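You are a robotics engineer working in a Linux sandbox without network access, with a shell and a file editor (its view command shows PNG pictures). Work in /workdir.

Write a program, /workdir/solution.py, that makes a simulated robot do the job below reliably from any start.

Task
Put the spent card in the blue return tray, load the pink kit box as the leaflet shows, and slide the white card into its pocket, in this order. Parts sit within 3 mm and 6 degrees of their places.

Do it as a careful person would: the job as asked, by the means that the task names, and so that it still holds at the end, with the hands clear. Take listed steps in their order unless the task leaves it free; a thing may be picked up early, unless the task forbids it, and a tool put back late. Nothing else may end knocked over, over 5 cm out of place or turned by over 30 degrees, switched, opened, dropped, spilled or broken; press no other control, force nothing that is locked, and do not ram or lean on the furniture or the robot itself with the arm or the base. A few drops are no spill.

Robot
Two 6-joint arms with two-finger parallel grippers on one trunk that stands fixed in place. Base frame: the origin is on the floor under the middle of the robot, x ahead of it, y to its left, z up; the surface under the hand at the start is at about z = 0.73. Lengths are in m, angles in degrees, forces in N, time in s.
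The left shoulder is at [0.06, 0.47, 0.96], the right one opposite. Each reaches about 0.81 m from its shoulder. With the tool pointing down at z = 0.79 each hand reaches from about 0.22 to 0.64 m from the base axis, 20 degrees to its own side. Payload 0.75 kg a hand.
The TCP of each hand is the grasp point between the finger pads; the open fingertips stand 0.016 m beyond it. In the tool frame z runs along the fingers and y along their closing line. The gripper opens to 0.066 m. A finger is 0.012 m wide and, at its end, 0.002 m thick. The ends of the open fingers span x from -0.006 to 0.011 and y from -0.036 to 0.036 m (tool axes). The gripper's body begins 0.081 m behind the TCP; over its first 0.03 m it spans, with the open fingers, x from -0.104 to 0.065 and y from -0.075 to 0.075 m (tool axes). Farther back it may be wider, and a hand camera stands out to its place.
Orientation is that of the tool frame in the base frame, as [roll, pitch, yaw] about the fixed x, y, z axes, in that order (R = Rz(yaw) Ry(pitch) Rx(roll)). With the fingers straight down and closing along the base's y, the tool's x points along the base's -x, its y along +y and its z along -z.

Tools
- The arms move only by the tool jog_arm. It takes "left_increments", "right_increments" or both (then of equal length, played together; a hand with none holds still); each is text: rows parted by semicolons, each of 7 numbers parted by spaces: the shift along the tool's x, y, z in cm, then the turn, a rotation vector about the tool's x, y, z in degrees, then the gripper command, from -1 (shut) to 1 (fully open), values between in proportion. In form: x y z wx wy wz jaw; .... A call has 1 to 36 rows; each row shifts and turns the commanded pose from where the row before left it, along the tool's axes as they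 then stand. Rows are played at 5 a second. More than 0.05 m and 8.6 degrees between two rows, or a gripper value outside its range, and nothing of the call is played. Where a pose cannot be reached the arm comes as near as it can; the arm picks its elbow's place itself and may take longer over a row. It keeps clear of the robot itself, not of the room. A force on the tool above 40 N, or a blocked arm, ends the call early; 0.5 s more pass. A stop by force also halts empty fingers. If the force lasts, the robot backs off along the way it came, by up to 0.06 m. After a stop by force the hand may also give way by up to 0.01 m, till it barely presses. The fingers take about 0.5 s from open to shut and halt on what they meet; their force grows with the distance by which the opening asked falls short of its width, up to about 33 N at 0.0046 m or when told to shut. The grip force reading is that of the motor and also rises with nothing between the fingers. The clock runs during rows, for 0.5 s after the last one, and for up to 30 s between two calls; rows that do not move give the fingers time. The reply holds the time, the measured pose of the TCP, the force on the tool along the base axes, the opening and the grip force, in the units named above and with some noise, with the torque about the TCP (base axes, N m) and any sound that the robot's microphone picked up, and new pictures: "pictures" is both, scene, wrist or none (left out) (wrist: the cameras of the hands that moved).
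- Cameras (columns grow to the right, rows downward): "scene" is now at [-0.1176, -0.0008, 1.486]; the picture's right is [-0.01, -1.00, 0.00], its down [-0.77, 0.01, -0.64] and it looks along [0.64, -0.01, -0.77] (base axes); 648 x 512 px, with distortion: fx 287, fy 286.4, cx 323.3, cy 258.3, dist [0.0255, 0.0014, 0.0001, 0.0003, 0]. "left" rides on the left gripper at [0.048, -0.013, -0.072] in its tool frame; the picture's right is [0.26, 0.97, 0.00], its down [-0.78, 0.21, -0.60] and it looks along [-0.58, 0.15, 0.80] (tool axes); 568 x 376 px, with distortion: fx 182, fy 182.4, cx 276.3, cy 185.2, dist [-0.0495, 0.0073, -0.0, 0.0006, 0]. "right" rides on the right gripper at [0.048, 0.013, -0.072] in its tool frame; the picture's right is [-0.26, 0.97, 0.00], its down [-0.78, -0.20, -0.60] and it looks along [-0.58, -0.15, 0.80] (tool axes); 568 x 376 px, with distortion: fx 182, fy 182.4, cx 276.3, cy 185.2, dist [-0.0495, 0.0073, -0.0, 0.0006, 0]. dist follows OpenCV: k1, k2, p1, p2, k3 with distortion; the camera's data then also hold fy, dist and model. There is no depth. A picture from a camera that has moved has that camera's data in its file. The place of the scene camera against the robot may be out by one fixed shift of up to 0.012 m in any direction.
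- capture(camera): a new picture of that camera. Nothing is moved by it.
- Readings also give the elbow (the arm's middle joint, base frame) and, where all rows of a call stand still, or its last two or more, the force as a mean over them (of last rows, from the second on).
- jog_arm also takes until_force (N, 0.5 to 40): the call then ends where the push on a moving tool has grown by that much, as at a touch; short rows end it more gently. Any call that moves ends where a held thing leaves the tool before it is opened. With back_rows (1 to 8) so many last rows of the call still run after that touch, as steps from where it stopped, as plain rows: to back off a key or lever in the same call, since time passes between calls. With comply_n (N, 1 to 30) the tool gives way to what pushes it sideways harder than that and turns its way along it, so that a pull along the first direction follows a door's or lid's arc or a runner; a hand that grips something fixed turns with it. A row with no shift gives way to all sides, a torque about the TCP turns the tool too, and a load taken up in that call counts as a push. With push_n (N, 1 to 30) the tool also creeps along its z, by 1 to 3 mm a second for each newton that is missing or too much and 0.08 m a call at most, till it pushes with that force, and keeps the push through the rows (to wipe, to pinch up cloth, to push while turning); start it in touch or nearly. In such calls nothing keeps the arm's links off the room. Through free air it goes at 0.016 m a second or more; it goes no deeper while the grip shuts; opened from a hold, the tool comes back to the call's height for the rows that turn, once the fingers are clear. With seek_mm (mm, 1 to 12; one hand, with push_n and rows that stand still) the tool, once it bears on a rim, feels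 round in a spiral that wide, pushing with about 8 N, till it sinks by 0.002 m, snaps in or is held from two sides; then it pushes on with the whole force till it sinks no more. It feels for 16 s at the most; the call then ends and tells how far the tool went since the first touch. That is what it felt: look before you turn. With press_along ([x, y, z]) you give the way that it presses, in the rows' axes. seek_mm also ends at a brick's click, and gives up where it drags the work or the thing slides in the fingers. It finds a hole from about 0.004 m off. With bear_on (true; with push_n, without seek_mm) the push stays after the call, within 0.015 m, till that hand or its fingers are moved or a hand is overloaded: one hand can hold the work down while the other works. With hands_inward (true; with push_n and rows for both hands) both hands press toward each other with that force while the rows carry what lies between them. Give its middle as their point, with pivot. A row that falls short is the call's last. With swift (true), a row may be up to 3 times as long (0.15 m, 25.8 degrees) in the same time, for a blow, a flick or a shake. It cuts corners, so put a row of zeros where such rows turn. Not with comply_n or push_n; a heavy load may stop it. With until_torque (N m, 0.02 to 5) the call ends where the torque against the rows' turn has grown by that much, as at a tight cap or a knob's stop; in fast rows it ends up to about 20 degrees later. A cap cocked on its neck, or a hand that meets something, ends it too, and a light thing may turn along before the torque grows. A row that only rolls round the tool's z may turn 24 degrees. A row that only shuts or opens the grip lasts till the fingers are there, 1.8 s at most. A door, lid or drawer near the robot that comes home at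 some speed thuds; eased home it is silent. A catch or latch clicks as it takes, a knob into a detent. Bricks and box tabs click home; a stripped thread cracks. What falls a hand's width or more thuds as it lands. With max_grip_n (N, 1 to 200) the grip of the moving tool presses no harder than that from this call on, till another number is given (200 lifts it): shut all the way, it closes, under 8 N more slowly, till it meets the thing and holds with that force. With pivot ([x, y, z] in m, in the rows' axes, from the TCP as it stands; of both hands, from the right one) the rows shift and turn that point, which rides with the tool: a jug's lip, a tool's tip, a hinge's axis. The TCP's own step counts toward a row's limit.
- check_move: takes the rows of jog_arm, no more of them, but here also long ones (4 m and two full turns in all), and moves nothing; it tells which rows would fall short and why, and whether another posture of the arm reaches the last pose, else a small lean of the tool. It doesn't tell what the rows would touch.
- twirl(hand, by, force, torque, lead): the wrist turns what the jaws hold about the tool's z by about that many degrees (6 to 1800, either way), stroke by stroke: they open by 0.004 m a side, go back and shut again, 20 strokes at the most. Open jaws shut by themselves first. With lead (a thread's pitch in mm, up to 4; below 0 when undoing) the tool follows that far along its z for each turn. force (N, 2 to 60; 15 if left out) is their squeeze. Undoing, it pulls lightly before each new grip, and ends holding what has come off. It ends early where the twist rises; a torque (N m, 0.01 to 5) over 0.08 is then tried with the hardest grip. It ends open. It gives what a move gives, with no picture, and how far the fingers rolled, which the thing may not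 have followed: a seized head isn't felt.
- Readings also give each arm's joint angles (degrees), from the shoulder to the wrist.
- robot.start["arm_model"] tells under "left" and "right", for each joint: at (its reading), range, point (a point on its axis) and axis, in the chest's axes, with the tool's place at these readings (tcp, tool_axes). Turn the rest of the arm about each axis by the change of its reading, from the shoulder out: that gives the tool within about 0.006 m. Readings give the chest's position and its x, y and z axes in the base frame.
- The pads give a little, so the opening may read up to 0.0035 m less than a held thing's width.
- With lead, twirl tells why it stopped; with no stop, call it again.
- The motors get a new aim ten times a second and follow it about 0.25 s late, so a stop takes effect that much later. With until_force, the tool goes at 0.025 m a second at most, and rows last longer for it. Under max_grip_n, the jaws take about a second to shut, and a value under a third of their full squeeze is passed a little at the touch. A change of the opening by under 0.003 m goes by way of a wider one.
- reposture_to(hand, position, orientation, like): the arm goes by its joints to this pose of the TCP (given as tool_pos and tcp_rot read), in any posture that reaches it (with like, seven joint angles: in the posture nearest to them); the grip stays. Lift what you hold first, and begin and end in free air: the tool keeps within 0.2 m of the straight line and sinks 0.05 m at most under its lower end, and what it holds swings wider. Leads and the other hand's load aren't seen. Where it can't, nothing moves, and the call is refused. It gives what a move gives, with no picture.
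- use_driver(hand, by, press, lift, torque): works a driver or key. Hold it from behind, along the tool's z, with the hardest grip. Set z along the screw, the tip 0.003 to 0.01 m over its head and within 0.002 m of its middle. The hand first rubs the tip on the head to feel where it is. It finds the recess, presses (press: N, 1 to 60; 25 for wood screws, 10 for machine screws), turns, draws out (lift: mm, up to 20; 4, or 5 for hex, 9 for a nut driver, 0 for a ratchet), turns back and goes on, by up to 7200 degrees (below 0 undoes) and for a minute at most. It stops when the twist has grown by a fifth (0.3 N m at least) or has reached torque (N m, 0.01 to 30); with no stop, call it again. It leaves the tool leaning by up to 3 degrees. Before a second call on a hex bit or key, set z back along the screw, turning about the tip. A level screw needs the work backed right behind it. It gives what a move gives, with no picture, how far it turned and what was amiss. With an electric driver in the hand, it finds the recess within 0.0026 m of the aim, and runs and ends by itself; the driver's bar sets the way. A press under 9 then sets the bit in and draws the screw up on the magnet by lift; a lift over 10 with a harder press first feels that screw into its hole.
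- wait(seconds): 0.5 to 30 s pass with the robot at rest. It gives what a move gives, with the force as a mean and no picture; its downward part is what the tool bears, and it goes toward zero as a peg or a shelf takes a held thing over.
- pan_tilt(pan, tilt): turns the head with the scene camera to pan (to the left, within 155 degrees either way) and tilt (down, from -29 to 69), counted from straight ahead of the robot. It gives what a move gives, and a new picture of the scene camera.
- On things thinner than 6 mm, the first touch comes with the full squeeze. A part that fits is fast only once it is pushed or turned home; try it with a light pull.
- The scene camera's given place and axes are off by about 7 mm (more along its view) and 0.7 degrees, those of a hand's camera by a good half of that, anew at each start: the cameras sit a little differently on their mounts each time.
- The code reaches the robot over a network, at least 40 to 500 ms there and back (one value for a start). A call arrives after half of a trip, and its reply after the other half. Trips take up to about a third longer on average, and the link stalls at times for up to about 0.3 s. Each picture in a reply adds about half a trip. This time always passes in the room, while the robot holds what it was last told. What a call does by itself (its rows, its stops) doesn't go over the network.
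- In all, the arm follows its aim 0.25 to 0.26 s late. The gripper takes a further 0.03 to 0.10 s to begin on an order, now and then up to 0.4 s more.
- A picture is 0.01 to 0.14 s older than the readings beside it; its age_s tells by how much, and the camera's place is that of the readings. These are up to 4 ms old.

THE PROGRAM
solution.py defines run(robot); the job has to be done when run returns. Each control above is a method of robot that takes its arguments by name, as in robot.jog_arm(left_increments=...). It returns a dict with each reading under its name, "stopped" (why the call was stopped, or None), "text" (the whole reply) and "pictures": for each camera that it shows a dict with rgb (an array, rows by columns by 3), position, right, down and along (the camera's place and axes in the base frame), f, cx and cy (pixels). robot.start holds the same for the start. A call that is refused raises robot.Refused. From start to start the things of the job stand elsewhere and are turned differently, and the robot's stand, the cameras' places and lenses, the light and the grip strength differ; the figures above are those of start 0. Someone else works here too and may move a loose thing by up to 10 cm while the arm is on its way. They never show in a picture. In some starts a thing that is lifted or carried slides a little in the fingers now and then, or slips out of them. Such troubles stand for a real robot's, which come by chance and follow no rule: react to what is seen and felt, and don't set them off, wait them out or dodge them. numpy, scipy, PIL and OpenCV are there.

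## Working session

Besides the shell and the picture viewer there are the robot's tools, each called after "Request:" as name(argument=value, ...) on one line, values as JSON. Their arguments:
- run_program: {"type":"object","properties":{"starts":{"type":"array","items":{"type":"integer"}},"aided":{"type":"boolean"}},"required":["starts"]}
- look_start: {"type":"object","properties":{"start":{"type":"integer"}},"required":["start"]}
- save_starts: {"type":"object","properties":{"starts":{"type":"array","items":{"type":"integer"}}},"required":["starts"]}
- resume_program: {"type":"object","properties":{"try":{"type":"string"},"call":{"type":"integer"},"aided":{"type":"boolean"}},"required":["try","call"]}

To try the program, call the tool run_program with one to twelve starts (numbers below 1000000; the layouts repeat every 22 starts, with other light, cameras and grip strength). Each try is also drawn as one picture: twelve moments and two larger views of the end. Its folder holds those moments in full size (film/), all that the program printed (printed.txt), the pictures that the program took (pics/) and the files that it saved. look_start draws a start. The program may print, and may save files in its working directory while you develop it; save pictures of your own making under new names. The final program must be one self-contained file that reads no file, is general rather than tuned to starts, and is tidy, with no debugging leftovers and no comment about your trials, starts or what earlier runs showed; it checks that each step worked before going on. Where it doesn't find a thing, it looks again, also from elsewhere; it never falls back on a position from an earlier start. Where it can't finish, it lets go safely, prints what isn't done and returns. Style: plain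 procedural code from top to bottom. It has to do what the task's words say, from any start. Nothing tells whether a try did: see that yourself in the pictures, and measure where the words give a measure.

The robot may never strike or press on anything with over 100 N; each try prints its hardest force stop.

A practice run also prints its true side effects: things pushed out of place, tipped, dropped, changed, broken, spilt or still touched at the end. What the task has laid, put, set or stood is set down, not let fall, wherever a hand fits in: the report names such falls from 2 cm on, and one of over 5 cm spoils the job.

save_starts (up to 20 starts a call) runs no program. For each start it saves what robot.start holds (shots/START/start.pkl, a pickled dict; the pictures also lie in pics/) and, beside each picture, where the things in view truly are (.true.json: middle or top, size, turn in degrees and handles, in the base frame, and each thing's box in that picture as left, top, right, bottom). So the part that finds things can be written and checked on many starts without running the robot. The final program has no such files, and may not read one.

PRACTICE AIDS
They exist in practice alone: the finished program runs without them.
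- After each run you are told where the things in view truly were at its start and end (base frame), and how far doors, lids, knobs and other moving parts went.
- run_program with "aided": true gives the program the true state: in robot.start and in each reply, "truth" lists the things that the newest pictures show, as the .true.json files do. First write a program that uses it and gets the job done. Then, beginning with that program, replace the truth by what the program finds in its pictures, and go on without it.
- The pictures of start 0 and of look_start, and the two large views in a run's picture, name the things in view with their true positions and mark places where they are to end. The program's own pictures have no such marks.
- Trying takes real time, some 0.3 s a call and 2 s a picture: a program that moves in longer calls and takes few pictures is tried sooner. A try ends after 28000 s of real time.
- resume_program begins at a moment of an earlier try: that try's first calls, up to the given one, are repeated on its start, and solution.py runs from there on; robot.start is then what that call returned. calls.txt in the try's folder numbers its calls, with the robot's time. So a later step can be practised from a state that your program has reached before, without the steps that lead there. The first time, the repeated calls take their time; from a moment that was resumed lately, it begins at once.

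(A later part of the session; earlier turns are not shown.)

```bash
cd /workdir && ls -la . src dev runs | head -100 && cat build.sh pr.sh && cat src/10_base.py
```

```text
.:
total 100
drwxr-xr-x 10 agent agent  4096 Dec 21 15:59 .
drwxr-xr-x 22 root  root   4096 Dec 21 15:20 ..
drwxr-xr-x  2 agent agent  4096 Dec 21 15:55 __pycache__
-rwxr-xr-x  1 agent agent   318 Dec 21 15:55 build.sh
drwxr-xr-x  2 agent agent  4096 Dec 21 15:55 dev
-rw-r--r--  1 agent agent   449 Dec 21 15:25 montage.py
drwxr-xr-x  2 agent agent  4096 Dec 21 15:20 pics
-rwxr-xr-x  1 agent agent   228 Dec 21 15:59 pr.sh
drwxr-xr-x  8 agent agent  4096 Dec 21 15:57 runs
drwxr-xr-x 26 agent agent  4096 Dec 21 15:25 shots
-rw-r--r--  1 agent agent 42369 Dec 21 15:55 solution.py
drwxr-xr-x  2 agent agent  4096 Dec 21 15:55 src
drwxr-xr-x  3 agent agent  4096 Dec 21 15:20 start0
drwxr-xr-x  2 agent agent  4096 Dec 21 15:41 tmp

dev:
total 68
drwxr-xr-x  2 agent agent 4096 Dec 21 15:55 .
drwxr-xr-x 10 agent agent 4096 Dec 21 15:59 ..
-rw-r--r--  1 agent agent 1848 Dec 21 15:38 ba.py
-rw-r--r--  1 agent agent 1634 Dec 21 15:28 e1.py
-rw-r--r--  1 agent agent 1332 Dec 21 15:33 e2.py
-rw-r--r--  1 agent agent  600 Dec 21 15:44 e3.py
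-rw-r--r--  1 agent agent 3009 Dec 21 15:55 e4.py
-rw-r--r--  1 agent agent 5900 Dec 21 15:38 edge.py
-rw-r--r--  1 agent agent 3607 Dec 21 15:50 fing.py
-rw-r--r--  1 agent agent 2006 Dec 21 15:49 grip.py
-rw-r--r--  1 agent agent 1464 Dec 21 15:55 harness.py
-rw-r--r--  1 agent agent 1861 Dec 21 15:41 kfit.py
-rw-r--r--  1 agent agent 1544 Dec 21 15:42 kfit2.py
-rw-r--r--  1 agent agent 3539 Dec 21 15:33 kin.py
-rw-r--r--  1 agent agent  671 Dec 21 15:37 show.py
-rw-r--r--  1 agent agent 1662 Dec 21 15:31 vis.py

runs:
total 32
drwxr-xr-x  8 agent agent 4096 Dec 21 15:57 .
drwxr-xr-x 10 agent agent 4096 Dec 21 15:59 ..
drwxr-xr-x  3 agent agent 4096 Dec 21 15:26 003_start6
drwxr-xr-x  4 agent agent 4096 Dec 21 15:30 004_start6
drwxr-xr-x  4 agent agent 4096 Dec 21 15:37 005_start4
drwxr-xr-x  4 agent agent 4096 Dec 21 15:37 005_start6
drwxr-xr-x  4 agent agent 4096 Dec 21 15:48 006_start6
drwxr-xr-x  4 agent agent 4096 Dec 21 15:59 007_start4

src:
total 56
drwxr-xr-x  2 agent agent  4096 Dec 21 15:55 .
drwxr-xr-x 10 agent agent  4096 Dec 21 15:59 ..
-rw-r--r--  1 agent agent  7505 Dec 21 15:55 10_base.py
-rw-r--r--  1 agent agent 17095 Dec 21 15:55 20_edges.py
-rw-r--r--  1 agent agent 13116 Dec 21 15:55 30_motion.py
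-rw-r--r--  1 agent agent   180 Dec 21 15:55 40_parts.py
#!/bin/bash
# build.sh            -> final program;  build.sh dev [experiment] -> with logging harness
cd /workdir
if [ "$1" = dev ]; then cat src/*.py $2 dev/harness.py | sed 's/#DBG //' > solution.py; else cat src/*.py | grep -v '#DBG ' > solution.py; fi
python3 -m py_compile solution.py && wc -l solution.py; date
#!/bin/bash
# print log of run N (default newest)
cd /workdir/runs; n=${1:-$(ls | tail -1 | cut -c1-3)}
for d in $(printf %03d $((10#$n)))_*${2:+start$2}; do echo "== $d"; grep -v '^ *$' $d/printed.txt | cut -c1-${W:-260}; done
"""Swap the card of the kit box and load the box as its leaflet shows.

Places are 4 x 4 poses in the box's frame: the origin is on the table under the middle of the box,
x points away from the robot, y to the left, z up. Both arms are calibrated against the box with
their own cameras, and every later picture of the box refines that.
"""
import itertools

import cv2
import numpy as np
from scipy.ndimage import gaussian_filter1d

DEG = np.pi / 180
HANDS = ("right", "left")
SIDE = {"left": 1, "right": -1}
OTHER = {"left": "right", "right": "left"}

# The arms.
UPPER_ARM = np.array([0.05955, 0, 0.3])
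FOREARM, HAND, REACH = 0.3, 0.1997, 0.603
JOINT_LOW = np.array([-120, -70, 15, -150, 12, -165]) * DEG
JOINT_HIGH = np.array([120, 66, 160, 150, 120, 165]) * DEG
OPEN = 0.066

# The box.
RIM, FOAM, NEST_FLOOR = 0.187, 0.1056, 0.0976
OUTER, RIM_INNER, INNER = (0.1486, 0.198), (0.1364, 0.182), (0.1328, 0.173)
SLOTS = (0.055, -0.055)
NESTS = {"pin": [(0.07, 0.11), (0, 0.11), (-0.07, 0.11)],
         "stopper": [(0.07, 0), (0, 0), (-0.07, 0)],
         "bump stop": [(0.04, -0.11), (-0.04, -0.11)]}
NEST_RADIUS = {"pin": 0.0158, "stopper": 0.0149, "bump stop": 0.0209}

world = {}
arms = {}
things = []


class Trouble(Exception):
    """A step did not work."""


# ---------------------------------------------------------------- poses and kinematics

def turn(axis, degrees):
    c, s = np.cos(degrees * DEG), np.sin(degrees * DEG)
    rows = {"x": [[1, 0, 0], [0, c, -s], [0, s, c]], "y": [[c, 0, s], [0, 1, 0], [-s, 0, c]],
            "z": [[c, -s, 0], [s, c, 0], [0, 0, 1]]}[axis]
    out = np.eye(4)
    out[:3, :3] = rows
    return out


def shift(x, y, z):
    out = np.eye(4)
    out[:3, 3] = x, y, z
    return out


def twist(v):
    """The pose of a shift and a rotation vector."""
    out = shift(*v[:3])
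    out[:3, :3] = cv2.Rodrigues(np.array(v[3:], float))[0]
    return out


def untwist(pose):
    return np.r_[pose[:3, 3], cv2.Rodrigues(np.ascontiguousarray(pose[:3, :3]))[0].ravel()]


def inverse(pose):
    out = np.eye(4)
    out[:3, :3] = pose[:3, :3].T
    out[:3, 3] = -pose[:3, :3].T @ pose[:3, 3]
    return out


def apply(pose, points):
    return np.asarray(points, float) @ pose[:3, :3].T + pose[:3, 3]


def unit(v):
    return v / (np.linalg.norm(v, axis=-1, keepdims=True) + 1e-12)


def yaw_of(pose):
    return np.arctan2(pose[1, 0], pose[0, 0]) / DEG


def lean_of(pose):
    return np.arccos(np.clip(pose[2, 2], -1, 1)) / DEG


def pointing(heading, tilt):
    """The tool pointing down, then tilted forward along the heading."""
    return turn("z", heading) @ turn("y", 180 - tilt)


def blend(a, b, share):
    out = a @ twist(np.r_[0, 0, 0, untwist(inverse(a) @ b)[3:] * share])
    out[:3, 3] = a[:3, 3] + share * (b[:3, 3] - a[:3, 3])
    return out


def chain(hand, q, root=np.eye(4)):
    """The tool's pose and the frames of the six joints at the angles q."""
    a = np.asarray(q) / DEG
    waist = root @ shift(*arms[hand]["shoulder"]) @ turn("z", a[0])
    upper = waist @ turn("y", a[1])
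    elbow = upper @ shift(*UPPER_ARM) @ turn("y", a[2] - 90)
    fore = elbow @ shift(FOREARM, 0, 0) @ turn("x", a[3])
    wrist = fore @ turn("y", a[4])
    roll = wrist @ turn("x", a[5])
    return roll @ shift(HAND, 0, 0) @ turn("y", 90), (waist, upper, elbow, fore, wrist, roll)


def joint_twists(frames, about):
    """How each joint shifts the point `about` and turns it, as columns."""
    axes = np.array([f[:3, k] for f, k in zip(frames, (2, 1, 1, 0, 1, 0))])
    return np.vstack([np.cross(axes, about - np.array([f[:3, 3] for f in frames])).T, axes.T])


def solve_joints(hand, pose):
    """The joint angles of a tool pose in the robot's frame, or None beyond the arm's reach."""
    w = pose[:3, 3] - HAND * pose[:3, 2] - arms[hand]["shoulder"]
    upper, crook = np.linalg.norm(UPPER_ARM), np.arctan2(UPPER_ARM[0], UPPER_ARM[2])
    cos_bend = (w @ w - upper ** 2 - FOREARM ** 2) / (2 * upper * FOREARM)
    if abs(cos_bend) > 1:
        return None
    bend = np.arccos(cos_bend)
    waist = np.arctan2(w[1], w[0])
    lift = (np.arctan2(np.hypot(w[0], w[1]), w[2]) - crook
            - np.arctan2(FOREARM * np.sin(bend), upper + FOREARM * cos_bend))
    m = turn("y", 90 - (lift + bend + crook) / DEG) @ turn("z", -waist / DEG) @ pose @ turn("y", -90)
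    return np.array([waist, lift, bend + crook, np.arctan2(m[1, 0], -m[2, 0]),
                     np.arccos(np.clip(m[0, 0], -1, 1)), np.arctan2(m[0, 1], m[0, 2])])


def root_of(hand):
    return shift(*arms[hand]["cal"][:3]) @ world["base"]


def joint_errors(hand, q):
    cal = arms[hand]["cal"]
    return cal[3:9] + cal[9:15] * np.sin(q) + cal[15:21] * np.cos(q)


def true_chain(hand, q):
    return chain(hand, q + joint_errors(hand, q), root_of(hand))


def tool_of(hand):
    return true_chain(hand, arms[hand]["q"])[0]


def mount_of(hand):
    return twist(arms[hand]["cal"][21:]) @ arms[hand]["mount"]


def joints_for(hand, pose):
    """The joint readings at which the tool truly is at the pose, or None if there are none."""
    true = solve_joints(hand, inverse(root_of(hand)) @ pose)
    if true is None:
        return None
    q = true - joint_errors(hand, true - joint_errors(hand, true))
    return q if (q > JOINT_LOW).all() and (q < JOINT_HIGH).all() else None


def within_reach(hand, pose, reach=REACH):
    """The pose, drawn in toward the shoulder if the arm is too short for it."""
    w = pose[:3, 3] - HAND * pose[:3, 2] - apply(root_of(hand), arms[hand]["shoulder"])
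    excess = np.hypot(w[0], w[1]) - np.sqrt(max(reach ** 2 - w[2] ** 2, 0))
    return shift(*(-max(excess, 0) * unit(w[:2])), 0) @ pose


def heading_to(hand, point):
    w = np.asarray(point[:2]) - apply(root_of(hand), arms[hand]["shoulder"])[:2]
    return np.arctan2(w[1], w[0]) / DEG


# ---------------------------------------------------------------- readings

def read_pose(reply, hand):
    roll, pitch, yaw = reply[hand + "_tcp_rot"]
    return shift(*reply[hand + "_tool_pos"]) @ turn("z", yaw) @ turn("y", pitch) @ turn("x", roll)


def note(reply):
    """Keep a reply's readings. The tool's position is read finer than the joints, so it refines them."""
    for hand in HANDS:
        if hand + "_joint angles" not in reply:
            continue
        q = np.array(reply[hand + "_joint angles"])[[0, 1, 3, 4, 5, 6]] * DEG
        q[[0, 3, 5]] *= -SIDE[hand]
        tool, frames = chain(hand, q)
        jac = joint_twists(frames, tool[:3, 3])[:3]
        miss = np.array(reply[hand + "_tool_pos"]) - tool[:3, 3]
        arms[hand]["q"] = q + jac.T @ np.linalg.solve(jac @ jac.T + 0.03 * np.eye(3), miss)
        arms[hand]["width"] = reply[hand + "_grip_width"]
    return reply


def camera_pose(picture):
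    u, _, v = np.linalg.svd(np.column_stack([picture["right"], picture["down"], picture["along"]]))
    out = shift(*picture["position"])
    out[:3, :3] = u @ v
    return out


def begin(robot):
    start = robot.start
    world.clear()
    world.update(robot=robot, base=np.eye(4))
    things.clear()
    for hand in HANDS:
        pose = read_pose(start, hand)
        picture = robot.capture(camera=hand)["pictures"][hand]
        arms[hand] = dict(shoulder=np.array([0.06, 0.47 * SIDE[hand], 0.96]), command=pose, jaw=1.0,
                          mount=inverse(pose) @ camera_pose(picture), cal=np.zeros(27), sights=[], held=None,
                          lag=np.array([[0, -0.5, -0.3, 0, 0, -0.1], [0, 1.4, 0.4, 0, 0.3, 0.1]]) * DEG)
    note(start)
```

```bash
cd /workdir && cat src/20_edges.py
```

```text
# ---------------------------------------------------------------- fitting edge models to pictures

# An edge sample is a row: point, direction, outward normal, kind.
PINK, SLOT, NEST, DARK, BLUE, YELLOW, ANY = range(7)


def segment(a, b, outward, kind, count=None):
    a, b = np.array(a, float), np.array(b, float)
    count = count or max(2, round(np.linalg.norm(b - a) / 0.005))
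    share = (np.arange(count)[:, None] + 0.5) / count
    return np.hstack([a + share * (b - a), np.tile([*unit(b - a), *outward, kind], (count, 1))])


def ring(radius, z, kind, count=28, hexagon=False):
    """A circle, or a hexagon with its corners on the x axis and its flats at that radius."""
    angle = (np.arange(count) + 0.5) * 2 * np.pi / count
    face = (np.floor(angle / (60 * DEG)) + 0.5) * 60 * DEG if hexagon else angle
    reach, zero = radius / np.cos(angle - face), np.zeros(count)
    return np.column_stack([reach * np.cos(angle), reach * np.sin(angle), zero + z, -np.sin(face), np.cos(face),
                            zero, np.cos(face), np.sin(face), zero, zero + kind])


def project(view, points):
    """Pixels of points given in the camera's frame."""
    depth = np.maximum(points[..., 2], 1e-3)
    x, y = points[..., 0] / depth, points[..., 1] / depth
    k1, k2, p1, p2, k3 = view["dist"]
    r = np.minimum(x * x + y * y, 9)
    s = 1 + r * (k1 + r * (k2 + r * k3))
    return np.stack([view["cx"] + view["f"] * (x * s + 2 * p1 * x * y + p2 * (r + 2 * x * x)),
                     view["cy"] + view["fy"] * (y * s + p1 * (r + 2 * y * y) + 2 * p2 * x * y)], -1)


def pixels(view, points):
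    return project(view, apply(inverse(view["pose"]), points))


def on_level(view, uv, z):
    """Where the rays through these pixels meet the level z."""
    matrix = np.array([[view["f"], 0, view["cx"]], [0, view["fy"], view["cy"]], [0, 0, 1]])
    flat = cv2.undistortPoints(np.array(uv, float).reshape(-1, 1, 2), matrix, np.array(view["dist"], float))
    rays = np.column_stack([flat.reshape(-1, 2), np.ones(len(flat))]) @ view["pose"][:3, :3].T
    eye = view["pose"][:3, 3]
    return eye + rays * ((z - eye[2]) / np.minimum(rays[:, 2], -1e-3))[:, None]


def look_up(image, uv):
    uv = uv.astype(np.float32)
    return cv2.remap(image, uv[..., 0], uv[..., 1], cv2.INTER_LINEAR)


def blank(view, mask, points):
    """Blank the outline of a convex solid, given in the camera's frame, in a mask."""
    points = points[points[:, 2] > 0.004]
    if len(points) > 2:
        hull = cv2.convexHull(np.clip(project(view, points), -5000, 5000).round().astype(np.int32))
        cv2.fillConvexPoly(mask, hull, 0)
        cv2.polylines(mask, [hull], True, 0, 2)


def edge_strength(kind, colours, line_width):
    """How well each place along the search lines looks like an edge of that kind."""
    red, green, blue = colours.transpose(2, 0, 1)
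    light = colours.mean(2) + 12
    tint = np.ptp(colours, axis=2) / light

    def inside(a, n=5):
        return np.roll(a, n, 1)

    def outside(a, n=6):
        return np.roll(a, -n, 1)

    def rise(a):
        return gaussian_filter1d(a, 1.6, axis=1, order=1)

    if kind == PINK:
        pink = np.minimum(red - green, 2 * (blue - green) + (red - green) / 4) / light
        plain = (outside(pink) < 0.15) & (outside(tint) < 0.45) & (outside(light) > 37)
        return -rise(red - green) / inside(light) * (inside(pink) > 0.3) * plain / 0.04
    if kind == SLOT:
        half = np.clip(np.round(line_width), 1, 14).astype(int)[:, None]
        at, row, last = np.arange(light.shape[1]), np.arange(len(light))[:, None], light.shape[1] - 1
        total = np.cumsum(light, 1)
        a, b = np.clip(at - half, 1, last), np.clip(at + half, 0, last)
        middle = (total[row, b] - total[row, a - 1]) / (b - a + 1)
        a, b = np.clip(at - half - 3, 0, last), np.clip(at + half + 3, 0, last)
        banks = (light[row, a] + light[row, b]) / 2
        even = (np.abs(light[row, a] - light[row, b]) < 0.4 * banks) & (tint[row, a] < 0.45) & (tint[row, b] < 0.45)
        return (1 - middle / banks) * even / 0.18
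    if kind == NEST:
        return rise(light) / outside(light, 4) * (outside(tint, 4) < 0.45) * (inside(tint, 4) < 0.55) / 0.012
    if kind == DARK:
        return rise(light) / (inside(light) + 8) * (inside(light, 9) < 125) / 0.05
    if kind == BLUE:
        return -rise(blue - red) / inside(light) * (inside(blue - red) > 0.4 * inside(light)) / 0.04
    if kind == YELLOW:
        return -rise(green - blue) / inside(light) * (inside(green - blue) > 0.25 * inside(light)) / 0.025
    return np.sqrt((rise(colours) ** 2).mean(2)) / (inside(light, 3) + outside(light, 3)) * 2 / 0.015


def find_edges(view, pose, edges, reach):
    """Search across each visible edge sample. Gives those found, where, their normals, and how many were visible."""
    relative = inverse(view["pose"]) @ pose
    points = apply(relative, edges[:, :3])
    uv = project(view, points)
    along = project(view, apply(relative, edges[:, :3] + 1e-4 * edges[:, 3:6])) - uv
    out = project(view, apply(relative, edges[:, :3] + 1e-4 * edges[:, 6:9])) - uv
    normal = unit(along[:, ::-1] * [1, -1])
    scale = (normal * out).sum(1) * 1e4
    normal *= np.sign(scale)[:, None]
    seen = (points[:, 2] > 0.02) & (np.hypot(points[:, 0], points[:, 1]) < 2.3 * points[:, 2])
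    if seen.any():
        seen &= look_up(view["free"], np.stack([uv - 2 * normal, uv + 2 * normal], 1)).min(1) > 0.99
    edges, uv, normal, scale = edges[seen], uv[seen], normal[seen], np.abs(scale[seen])
    if not len(edges):
        return edges, uv, normal, 0
    steps = np.arange(-np.ceil(reach) - 8, np.ceil(reach) + 8.1, 0.5)
    lines = uv[:, None] + steps[:, None] * normal[:, None]
    colours = sum(look_up(view["image"], lines + k * normal[:, None, ::-1] * [1, -1]) for k in (-1, 0, 1)) / 3
    free = look_up(view["free"], lines) > 0.99
    strength = np.zeros(free.shape)
    for kind in np.unique(edges[:, 9]):
        rows = edges[:, 9] == kind
        strength[rows] = edge_strength(kind, colours[rows], scale[rows] * 0.005)
    strength = np.maximum(strength, 0) * (free & np.roll(free, 3, 1) & np.roll(free, -3, 1))
    before, after = np.roll(strength, 1, 1), np.roll(strength, -1, 1)
    peaks = (strength > 1) & (strength >= before) & (strength >= after) & (np.abs(steps) <= reach)
    merit = peaks * np.sqrt(strength) * (1 - 0.5 * (steps / reach) ** 2)
    best, row = merit.argmax(1), np.arange(len(edges))
    a, b, c = before[row, best], strength[row, best], after[row, best]
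    offset = steps[best] + 0.25 * (a - c) / np.minimum(a - 2 * b + c, -1e-6)
    found = merit[row, best] > 0
    return edges[found], (uv + offset[:, None] * normal)[found], normal[found], len(edges)


def fit(views, model, guess, spread, reaches):
    """Fit a model's edges to pictures, from a guess with this spread along and about its own axes.

    model(eye, reach) gives the edges seen from a point of its own frame.
    Gives the pose, what the pictures tell of it (an information matrix), and the number and share of edges that fit.
    """
    pose, prior = guess, np.diag(1 / np.square(spread))
    for reach in reaches:
        matches = [find_edges(v, pose, model(apply(inverse(pose), v["pose"][:3, 3]), reach), reach) for v in views]
        width = max(reach * 0.45, 1.0)
        for _ in range(3):
            misses, slopes = [], []
            for view, (edges, uv, normal, _) in zip(views, matches):
                relative = inverse(view["pose"]) @ pose
                points = apply(relative, edges[:, :3])
                nudged = project(view, points + 1e-5 * np.vstack([np.zeros(3), relative[:3, :3].T])[:, None])
                across = ((nudged - uv) * normal).sum(2)
                slope = (across[1:] - across[0]).T * 1e5
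                misses.append(across[0])
                slopes.append(np.hstack([slope, np.cross(edges[:, :3], slope)]))
            miss, slope = np.concatenate(misses), np.vstack(slopes)
            weight = 1 / (1 + (miss / width) ** 2) ** 2 / width ** 2
            info = slope.T @ (slope * weight[:, None])
            pull = slope.T @ (weight * miss) + prior @ untwist(inverse(guess) @ pose)
            pose = pose @ twist(-np.linalg.solve(info + prior, pull))
    good = int((np.abs(miss) < 0.9).sum())
    return dict(pose=pose, info=info, good=good, share=good / max(sum(m[3] for m in matches), 1))


def spread_of(mm, degrees):
    return np.r_[np.broadcast_to(mm, 3) * 1e-3, np.broadcast_to(degrees, 3) * DEG]


def box_edges(eye, reach):
    """The edges of the rim and the insert that show from this point."""
    edges = []
    for s in (1, -1):
        if s * eye[0] < OUTER[0] - 0.005 and eye[2] > RIM:
            edges.append(segment((s * OUTER[0], -0.18, RIM), (s * OUTER[0], 0.18, RIM), (s, 0, 1), PINK))
        if s * eye[1] < OUTER[1] - 0.005 and eye[2] > RIM:
            edges.append(segment((-0.13, s * OUTER[1], RIM), (0.13, s * OUTER[1], RIM), (0, s, 1), PINK))
        if (s * eye[0] - RIM_INNER[0]) * np.sign(eye[2] - RIM) > 0.005:
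            edges.append(segment((s * RIM_INNER[0], -0.17, RIM), (s * RIM_INNER[0], 0.17, RIM), (-s, 0, 1), PINK))
        if s * eye[0] < INNER[0] - 0.02:
            edges.append(segment((s * INNER[0], -0.165, FOAM), (s * INNER[0], 0.165, FOAM), (-s, 0, 0), PINK))
        if s * eye[1] < INNER[1] - 0.005:
            edges.append(segment((-0.125, s * INNER[1], FOAM), (0.125, s * INNER[1], FOAM), (0, -s, 0), PINK))
    edges += [segment((-0.125, y, FOAM), (0.125, y, FOAM), (0, 1, 0), SLOT) for y in SLOTS]
    if reach < 5:
        for kind, places in NESTS.items():
            rim = ring(NEST_RADIUS[kind], FOAM, NEST, 24, kind == "stopper")
            edges += [rim + np.r_[place, np.zeros(8)] for place in places]
    edges = np.vstack(edges)
    rays = eye - edges[:, :3]
    at_rim = edges[:, :3] + rays * np.clip((RIM - edges[:, 2]) / np.maximum(rays[:, 2], 1e-6), 0, 1)[:, None]
    return edges[(edges[:, 2] > FOAM + 0.01) | (np.abs(at_rim[:, :2]) < np.array(RIM_INNER) - 0.003).all(1)]


def finger_solids(width):
    """Both fingers as convex solids in the tool's frame."""
    blade = [(8, 0, 15), (-1.5, 0, 15), (8, 2.2, 15), (-1.5, 2.2, 15), (18.2, 4, -35), (18.2, 23.2, -35),
             (-22.7, 5.3, -45), (-22.7, 23.2, -45)]
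    heel = [(x, y, z) for y in (5, 23.5) for x, z in ((18.2, -35), (26, -43), (29, -50), (28, -56), (22, -62),
                                                     (20, -75), (-20, -75), (-27, -57), (-22.7, -45))]
    return [(np.array(solid) * 1e-3 + [0, width / 2, 0]) * [1, s, 1] for s in (1, -1) for solid in (blade, heel)]


def finger_edges(eye, reach):
    """The outline of the open fingers, in the tool's frame."""
    edges = []
    for s in (1, -1):
        a, b, c, o, p = (np.array([(8, -0.2, 15.1), (-1.4, -0.4, 15.3), (-22.7, 5.3, -45), (8, 2.2, 15),
                                   (18.2, 23.2, -35)]) * 1e-3 + [0, OPEN / 2, 0]) * [1, s, 1]
        edges += [segment(b, c, (-1, -s, 0), DARK, 30)[2:], segment(a, b, (0, -s, 1), DARK, 8)[1:-1],
                  segment(o, p, (1, s, 0), DARK, 30)[1:27 if s * eye[1] < 0 else 18]]
    return np.vstack(edges)


# ---------------------------------------------------------------- looking and calibrating

CAL_SPREAD = np.r_[0.015, 0.015, 0.004, np.array([2, 1, 1, 3, 3, 4] + [0.5] * 12) * DEG, spread_of(4, 0.35)]


def as_view(picture, pose):
    image = picture["rgb"].astype(np.float32)
    free = np.zeros(image.shape[:2], np.float32)
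    free[2:-2, 2:-2] = 1
    return dict(picture, image=image, free=free, pose=pose)


def calibrate(hand):
    """Find the arm's joint errors, its place and its camera's mount from all it has seen of box and fingers."""
    arm = arms[hand]
    for _ in range(3):
        normal, pull = np.diag(1 / CAL_SPREAD ** 2), -arm["cal"] / CAL_SPREAD ** 2
        for age, sight in enumerate(reversed(arm["sights"])):
            slope, info = np.zeros((6, 27)), sight["info"]
            if sight["q"] is None:
                camera = mount_of(hand)
                slope[:, 21:] = np.eye(6)
            else:
                tool, frames = true_chain(hand, sight["q"])
                camera, joints = tool @ mount_of(hand), joint_twists(frames, np.zeros(3))
                slope[:3, :3] = np.eye(3)
                slope[:, 3:21] = np.hstack([joints, joints * np.sin(sight["q"]), joints * np.cos(sight["q"])])
                slope[:3, 21:24] = slope[3:, 24:] = tool[:3, :3]
                slope[:3, 24:] = np.cross(tool[:3, 3], tool[:3, :3].T).T
                play = joints @ joints.T * ((0.02 if age == 0 else 0.07) * DEG) ** 2
                info = info @ np.linalg.inv(np.eye(6) + play @ info)
            miss = untwist(sight["camera"] @ inverse(camera))
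            if arm.get("settled"):
                info = info / (1 + miss @ info @ miss / 60)
            normal += slope.T @ info @ slope
            pull += slope.T @ info @ miss
        arm["cal"] = arm["cal"] + np.linalg.solve(normal, pull)


def hand_view(hand):
    """A picture from a hand's camera, with the fingers blanked."""
    picture = note(world["robot"].capture(camera=hand))["pictures"][hand]
    view = as_view(picture, tool_of(hand) @ mount_of(hand))
    for solid in finger_solids(arms[hand]["width"]):
        blank(view, view["free"], apply(inverse(mount_of(hand)), solid))
    return dict(view, hand=hand, q=arms[hand]["q"])


def sight_fingers(hand, view):
    """Find where the camera sits on the hand from the outline of the open fingers."""
    own = as_view(view, mount_of(hand))
    starts = [np.zeros(3)] + [0.006 * s * axis for s in (1, -1) for axis in np.eye(3)]
    fits = [fit([own], finger_edges, shift(*s), spread_of(6, 0.3), (16, 11, 7, 4, 2.5, 2)) for s in starts]
    best = max(fits, key=lambda f: f["good"])
    if best["share"] > 0.6:
        arms[hand]["sights"].append(dict(q=None, camera=inverse(best["pose"]) @ own["pose"], info=best["info"]))
        calibrate(hand)
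    return best["share"] > 0.6


def without(view, covers):
    """The view with these things blanked."""
    free = view["free"].copy()
    for thing in covers:
        blank(view, free, apply(inverse(view["pose"]) @ pose_of(thing), corners(size_of(thing)) * 1.1))
    return dict(view, free=free)


def fit_box(view, rough):
    """Fit the box to a picture; from several guesses if its place there is only roughly known."""
    view = without(view, [t for t in things if t["at"] in ("hand", "box")])
    if not rough:
        return fit([view], box_edges, np.eye(4), spread_of(20, 4), (8, 4, 2.5, 2))
    fits = []
    for x, y in ((0, 0), (0.03, 0), (-0.03, 0), (0, 0.03), (0, -0.03)):
        fits.append(fit([view], box_edges, shift(x, y, 0), spread_of(25, 3), (34, 26, 18, 11, 7, 4, 2.5, 2)))
        if fits[-1]["share"] > 0.72:
            break
    return max(fits, key=lambda f: f["good"])


def sight_box(hand, view, rough=False):
    """Refine the arm's calibration, and the view's pose, if the box shows in the view."""
    found = fit_box(view, rough)
    usable = found["share"] > 0.5 and found["good"] > (150 if rough else 60)
    if usable:
        arms[hand]["sights"].append(dict(q=view["q"], camera=inverse(found["pose"]) @ view["pose"], info=found["info"]))
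        calibrate(hand)
        view["pose"] = true_chain(hand, view["q"])[0] @ mount_of(hand)
    return usable


def look(hand):
    view = hand_view(hand)
    sight_box(hand, view)
    return view


def find_box():
    """Find the box with the head's camera, which fixes the frame that all else is given in."""
    for pan, tilt in ((0, 50), (15, 45), (-15, 55)):
        picture = note(world["robot"].pan_tilt(pan=pan, tilt=tilt))["pictures"]["scene"]
        view = as_view(picture, camera_pose(picture))
        red, green, blue = view["image"].transpose(2, 0, 1)
        pink = np.minimum(red - green, 2 * (blue - green) + (red - green) / 4) > 0.3 * (view["image"].mean(2) + 12)
        count, labels, stats, _ = cv2.connectedComponentsWithStats(cv2.erode(pink.astype(np.uint8), np.ones((2, 2))))
        if count < 2:
            continue
        rows, columns = np.nonzero(labels == 1 + stats[1:, cv2.CC_STAT_AREA].argmax())
        table = 0.73
        outline = on_level(view, np.column_stack([columns, rows]), table + RIM)
        guess = shift(np.percentile(outline[:, 0], 99.5) - OUTER[0], np.percentile(outline[:, 1], [0.5, 99.5]).mean(), table)
        fits = [fit([view], box_edges, guess @ shift(x, 0, 0) @ turn("z", yaw), spread_of(20, (1, 1, 6)), (9, 6, 4, 2.5, 2))
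                for x in (0, -0.02) for yaw in (0, 8, -8)]
        found = max(fits, key=lambda f: f["good"])
        if found["share"] > 0.5:
            world["base"] = inverse(shift(*found["pose"][:2, 3], table) @ turn("z", yaw_of(found["pose"])))
            world["head"] = inverse(found["pose"]) @ view["pose"]
            return dict(view, pose=world["head"])
    raise Trouble("the kit box is not in sight")


def head_view():
    return as_view(note(world["robot"].capture(camera="scene"))["pictures"]["scene"], world["head"])
```

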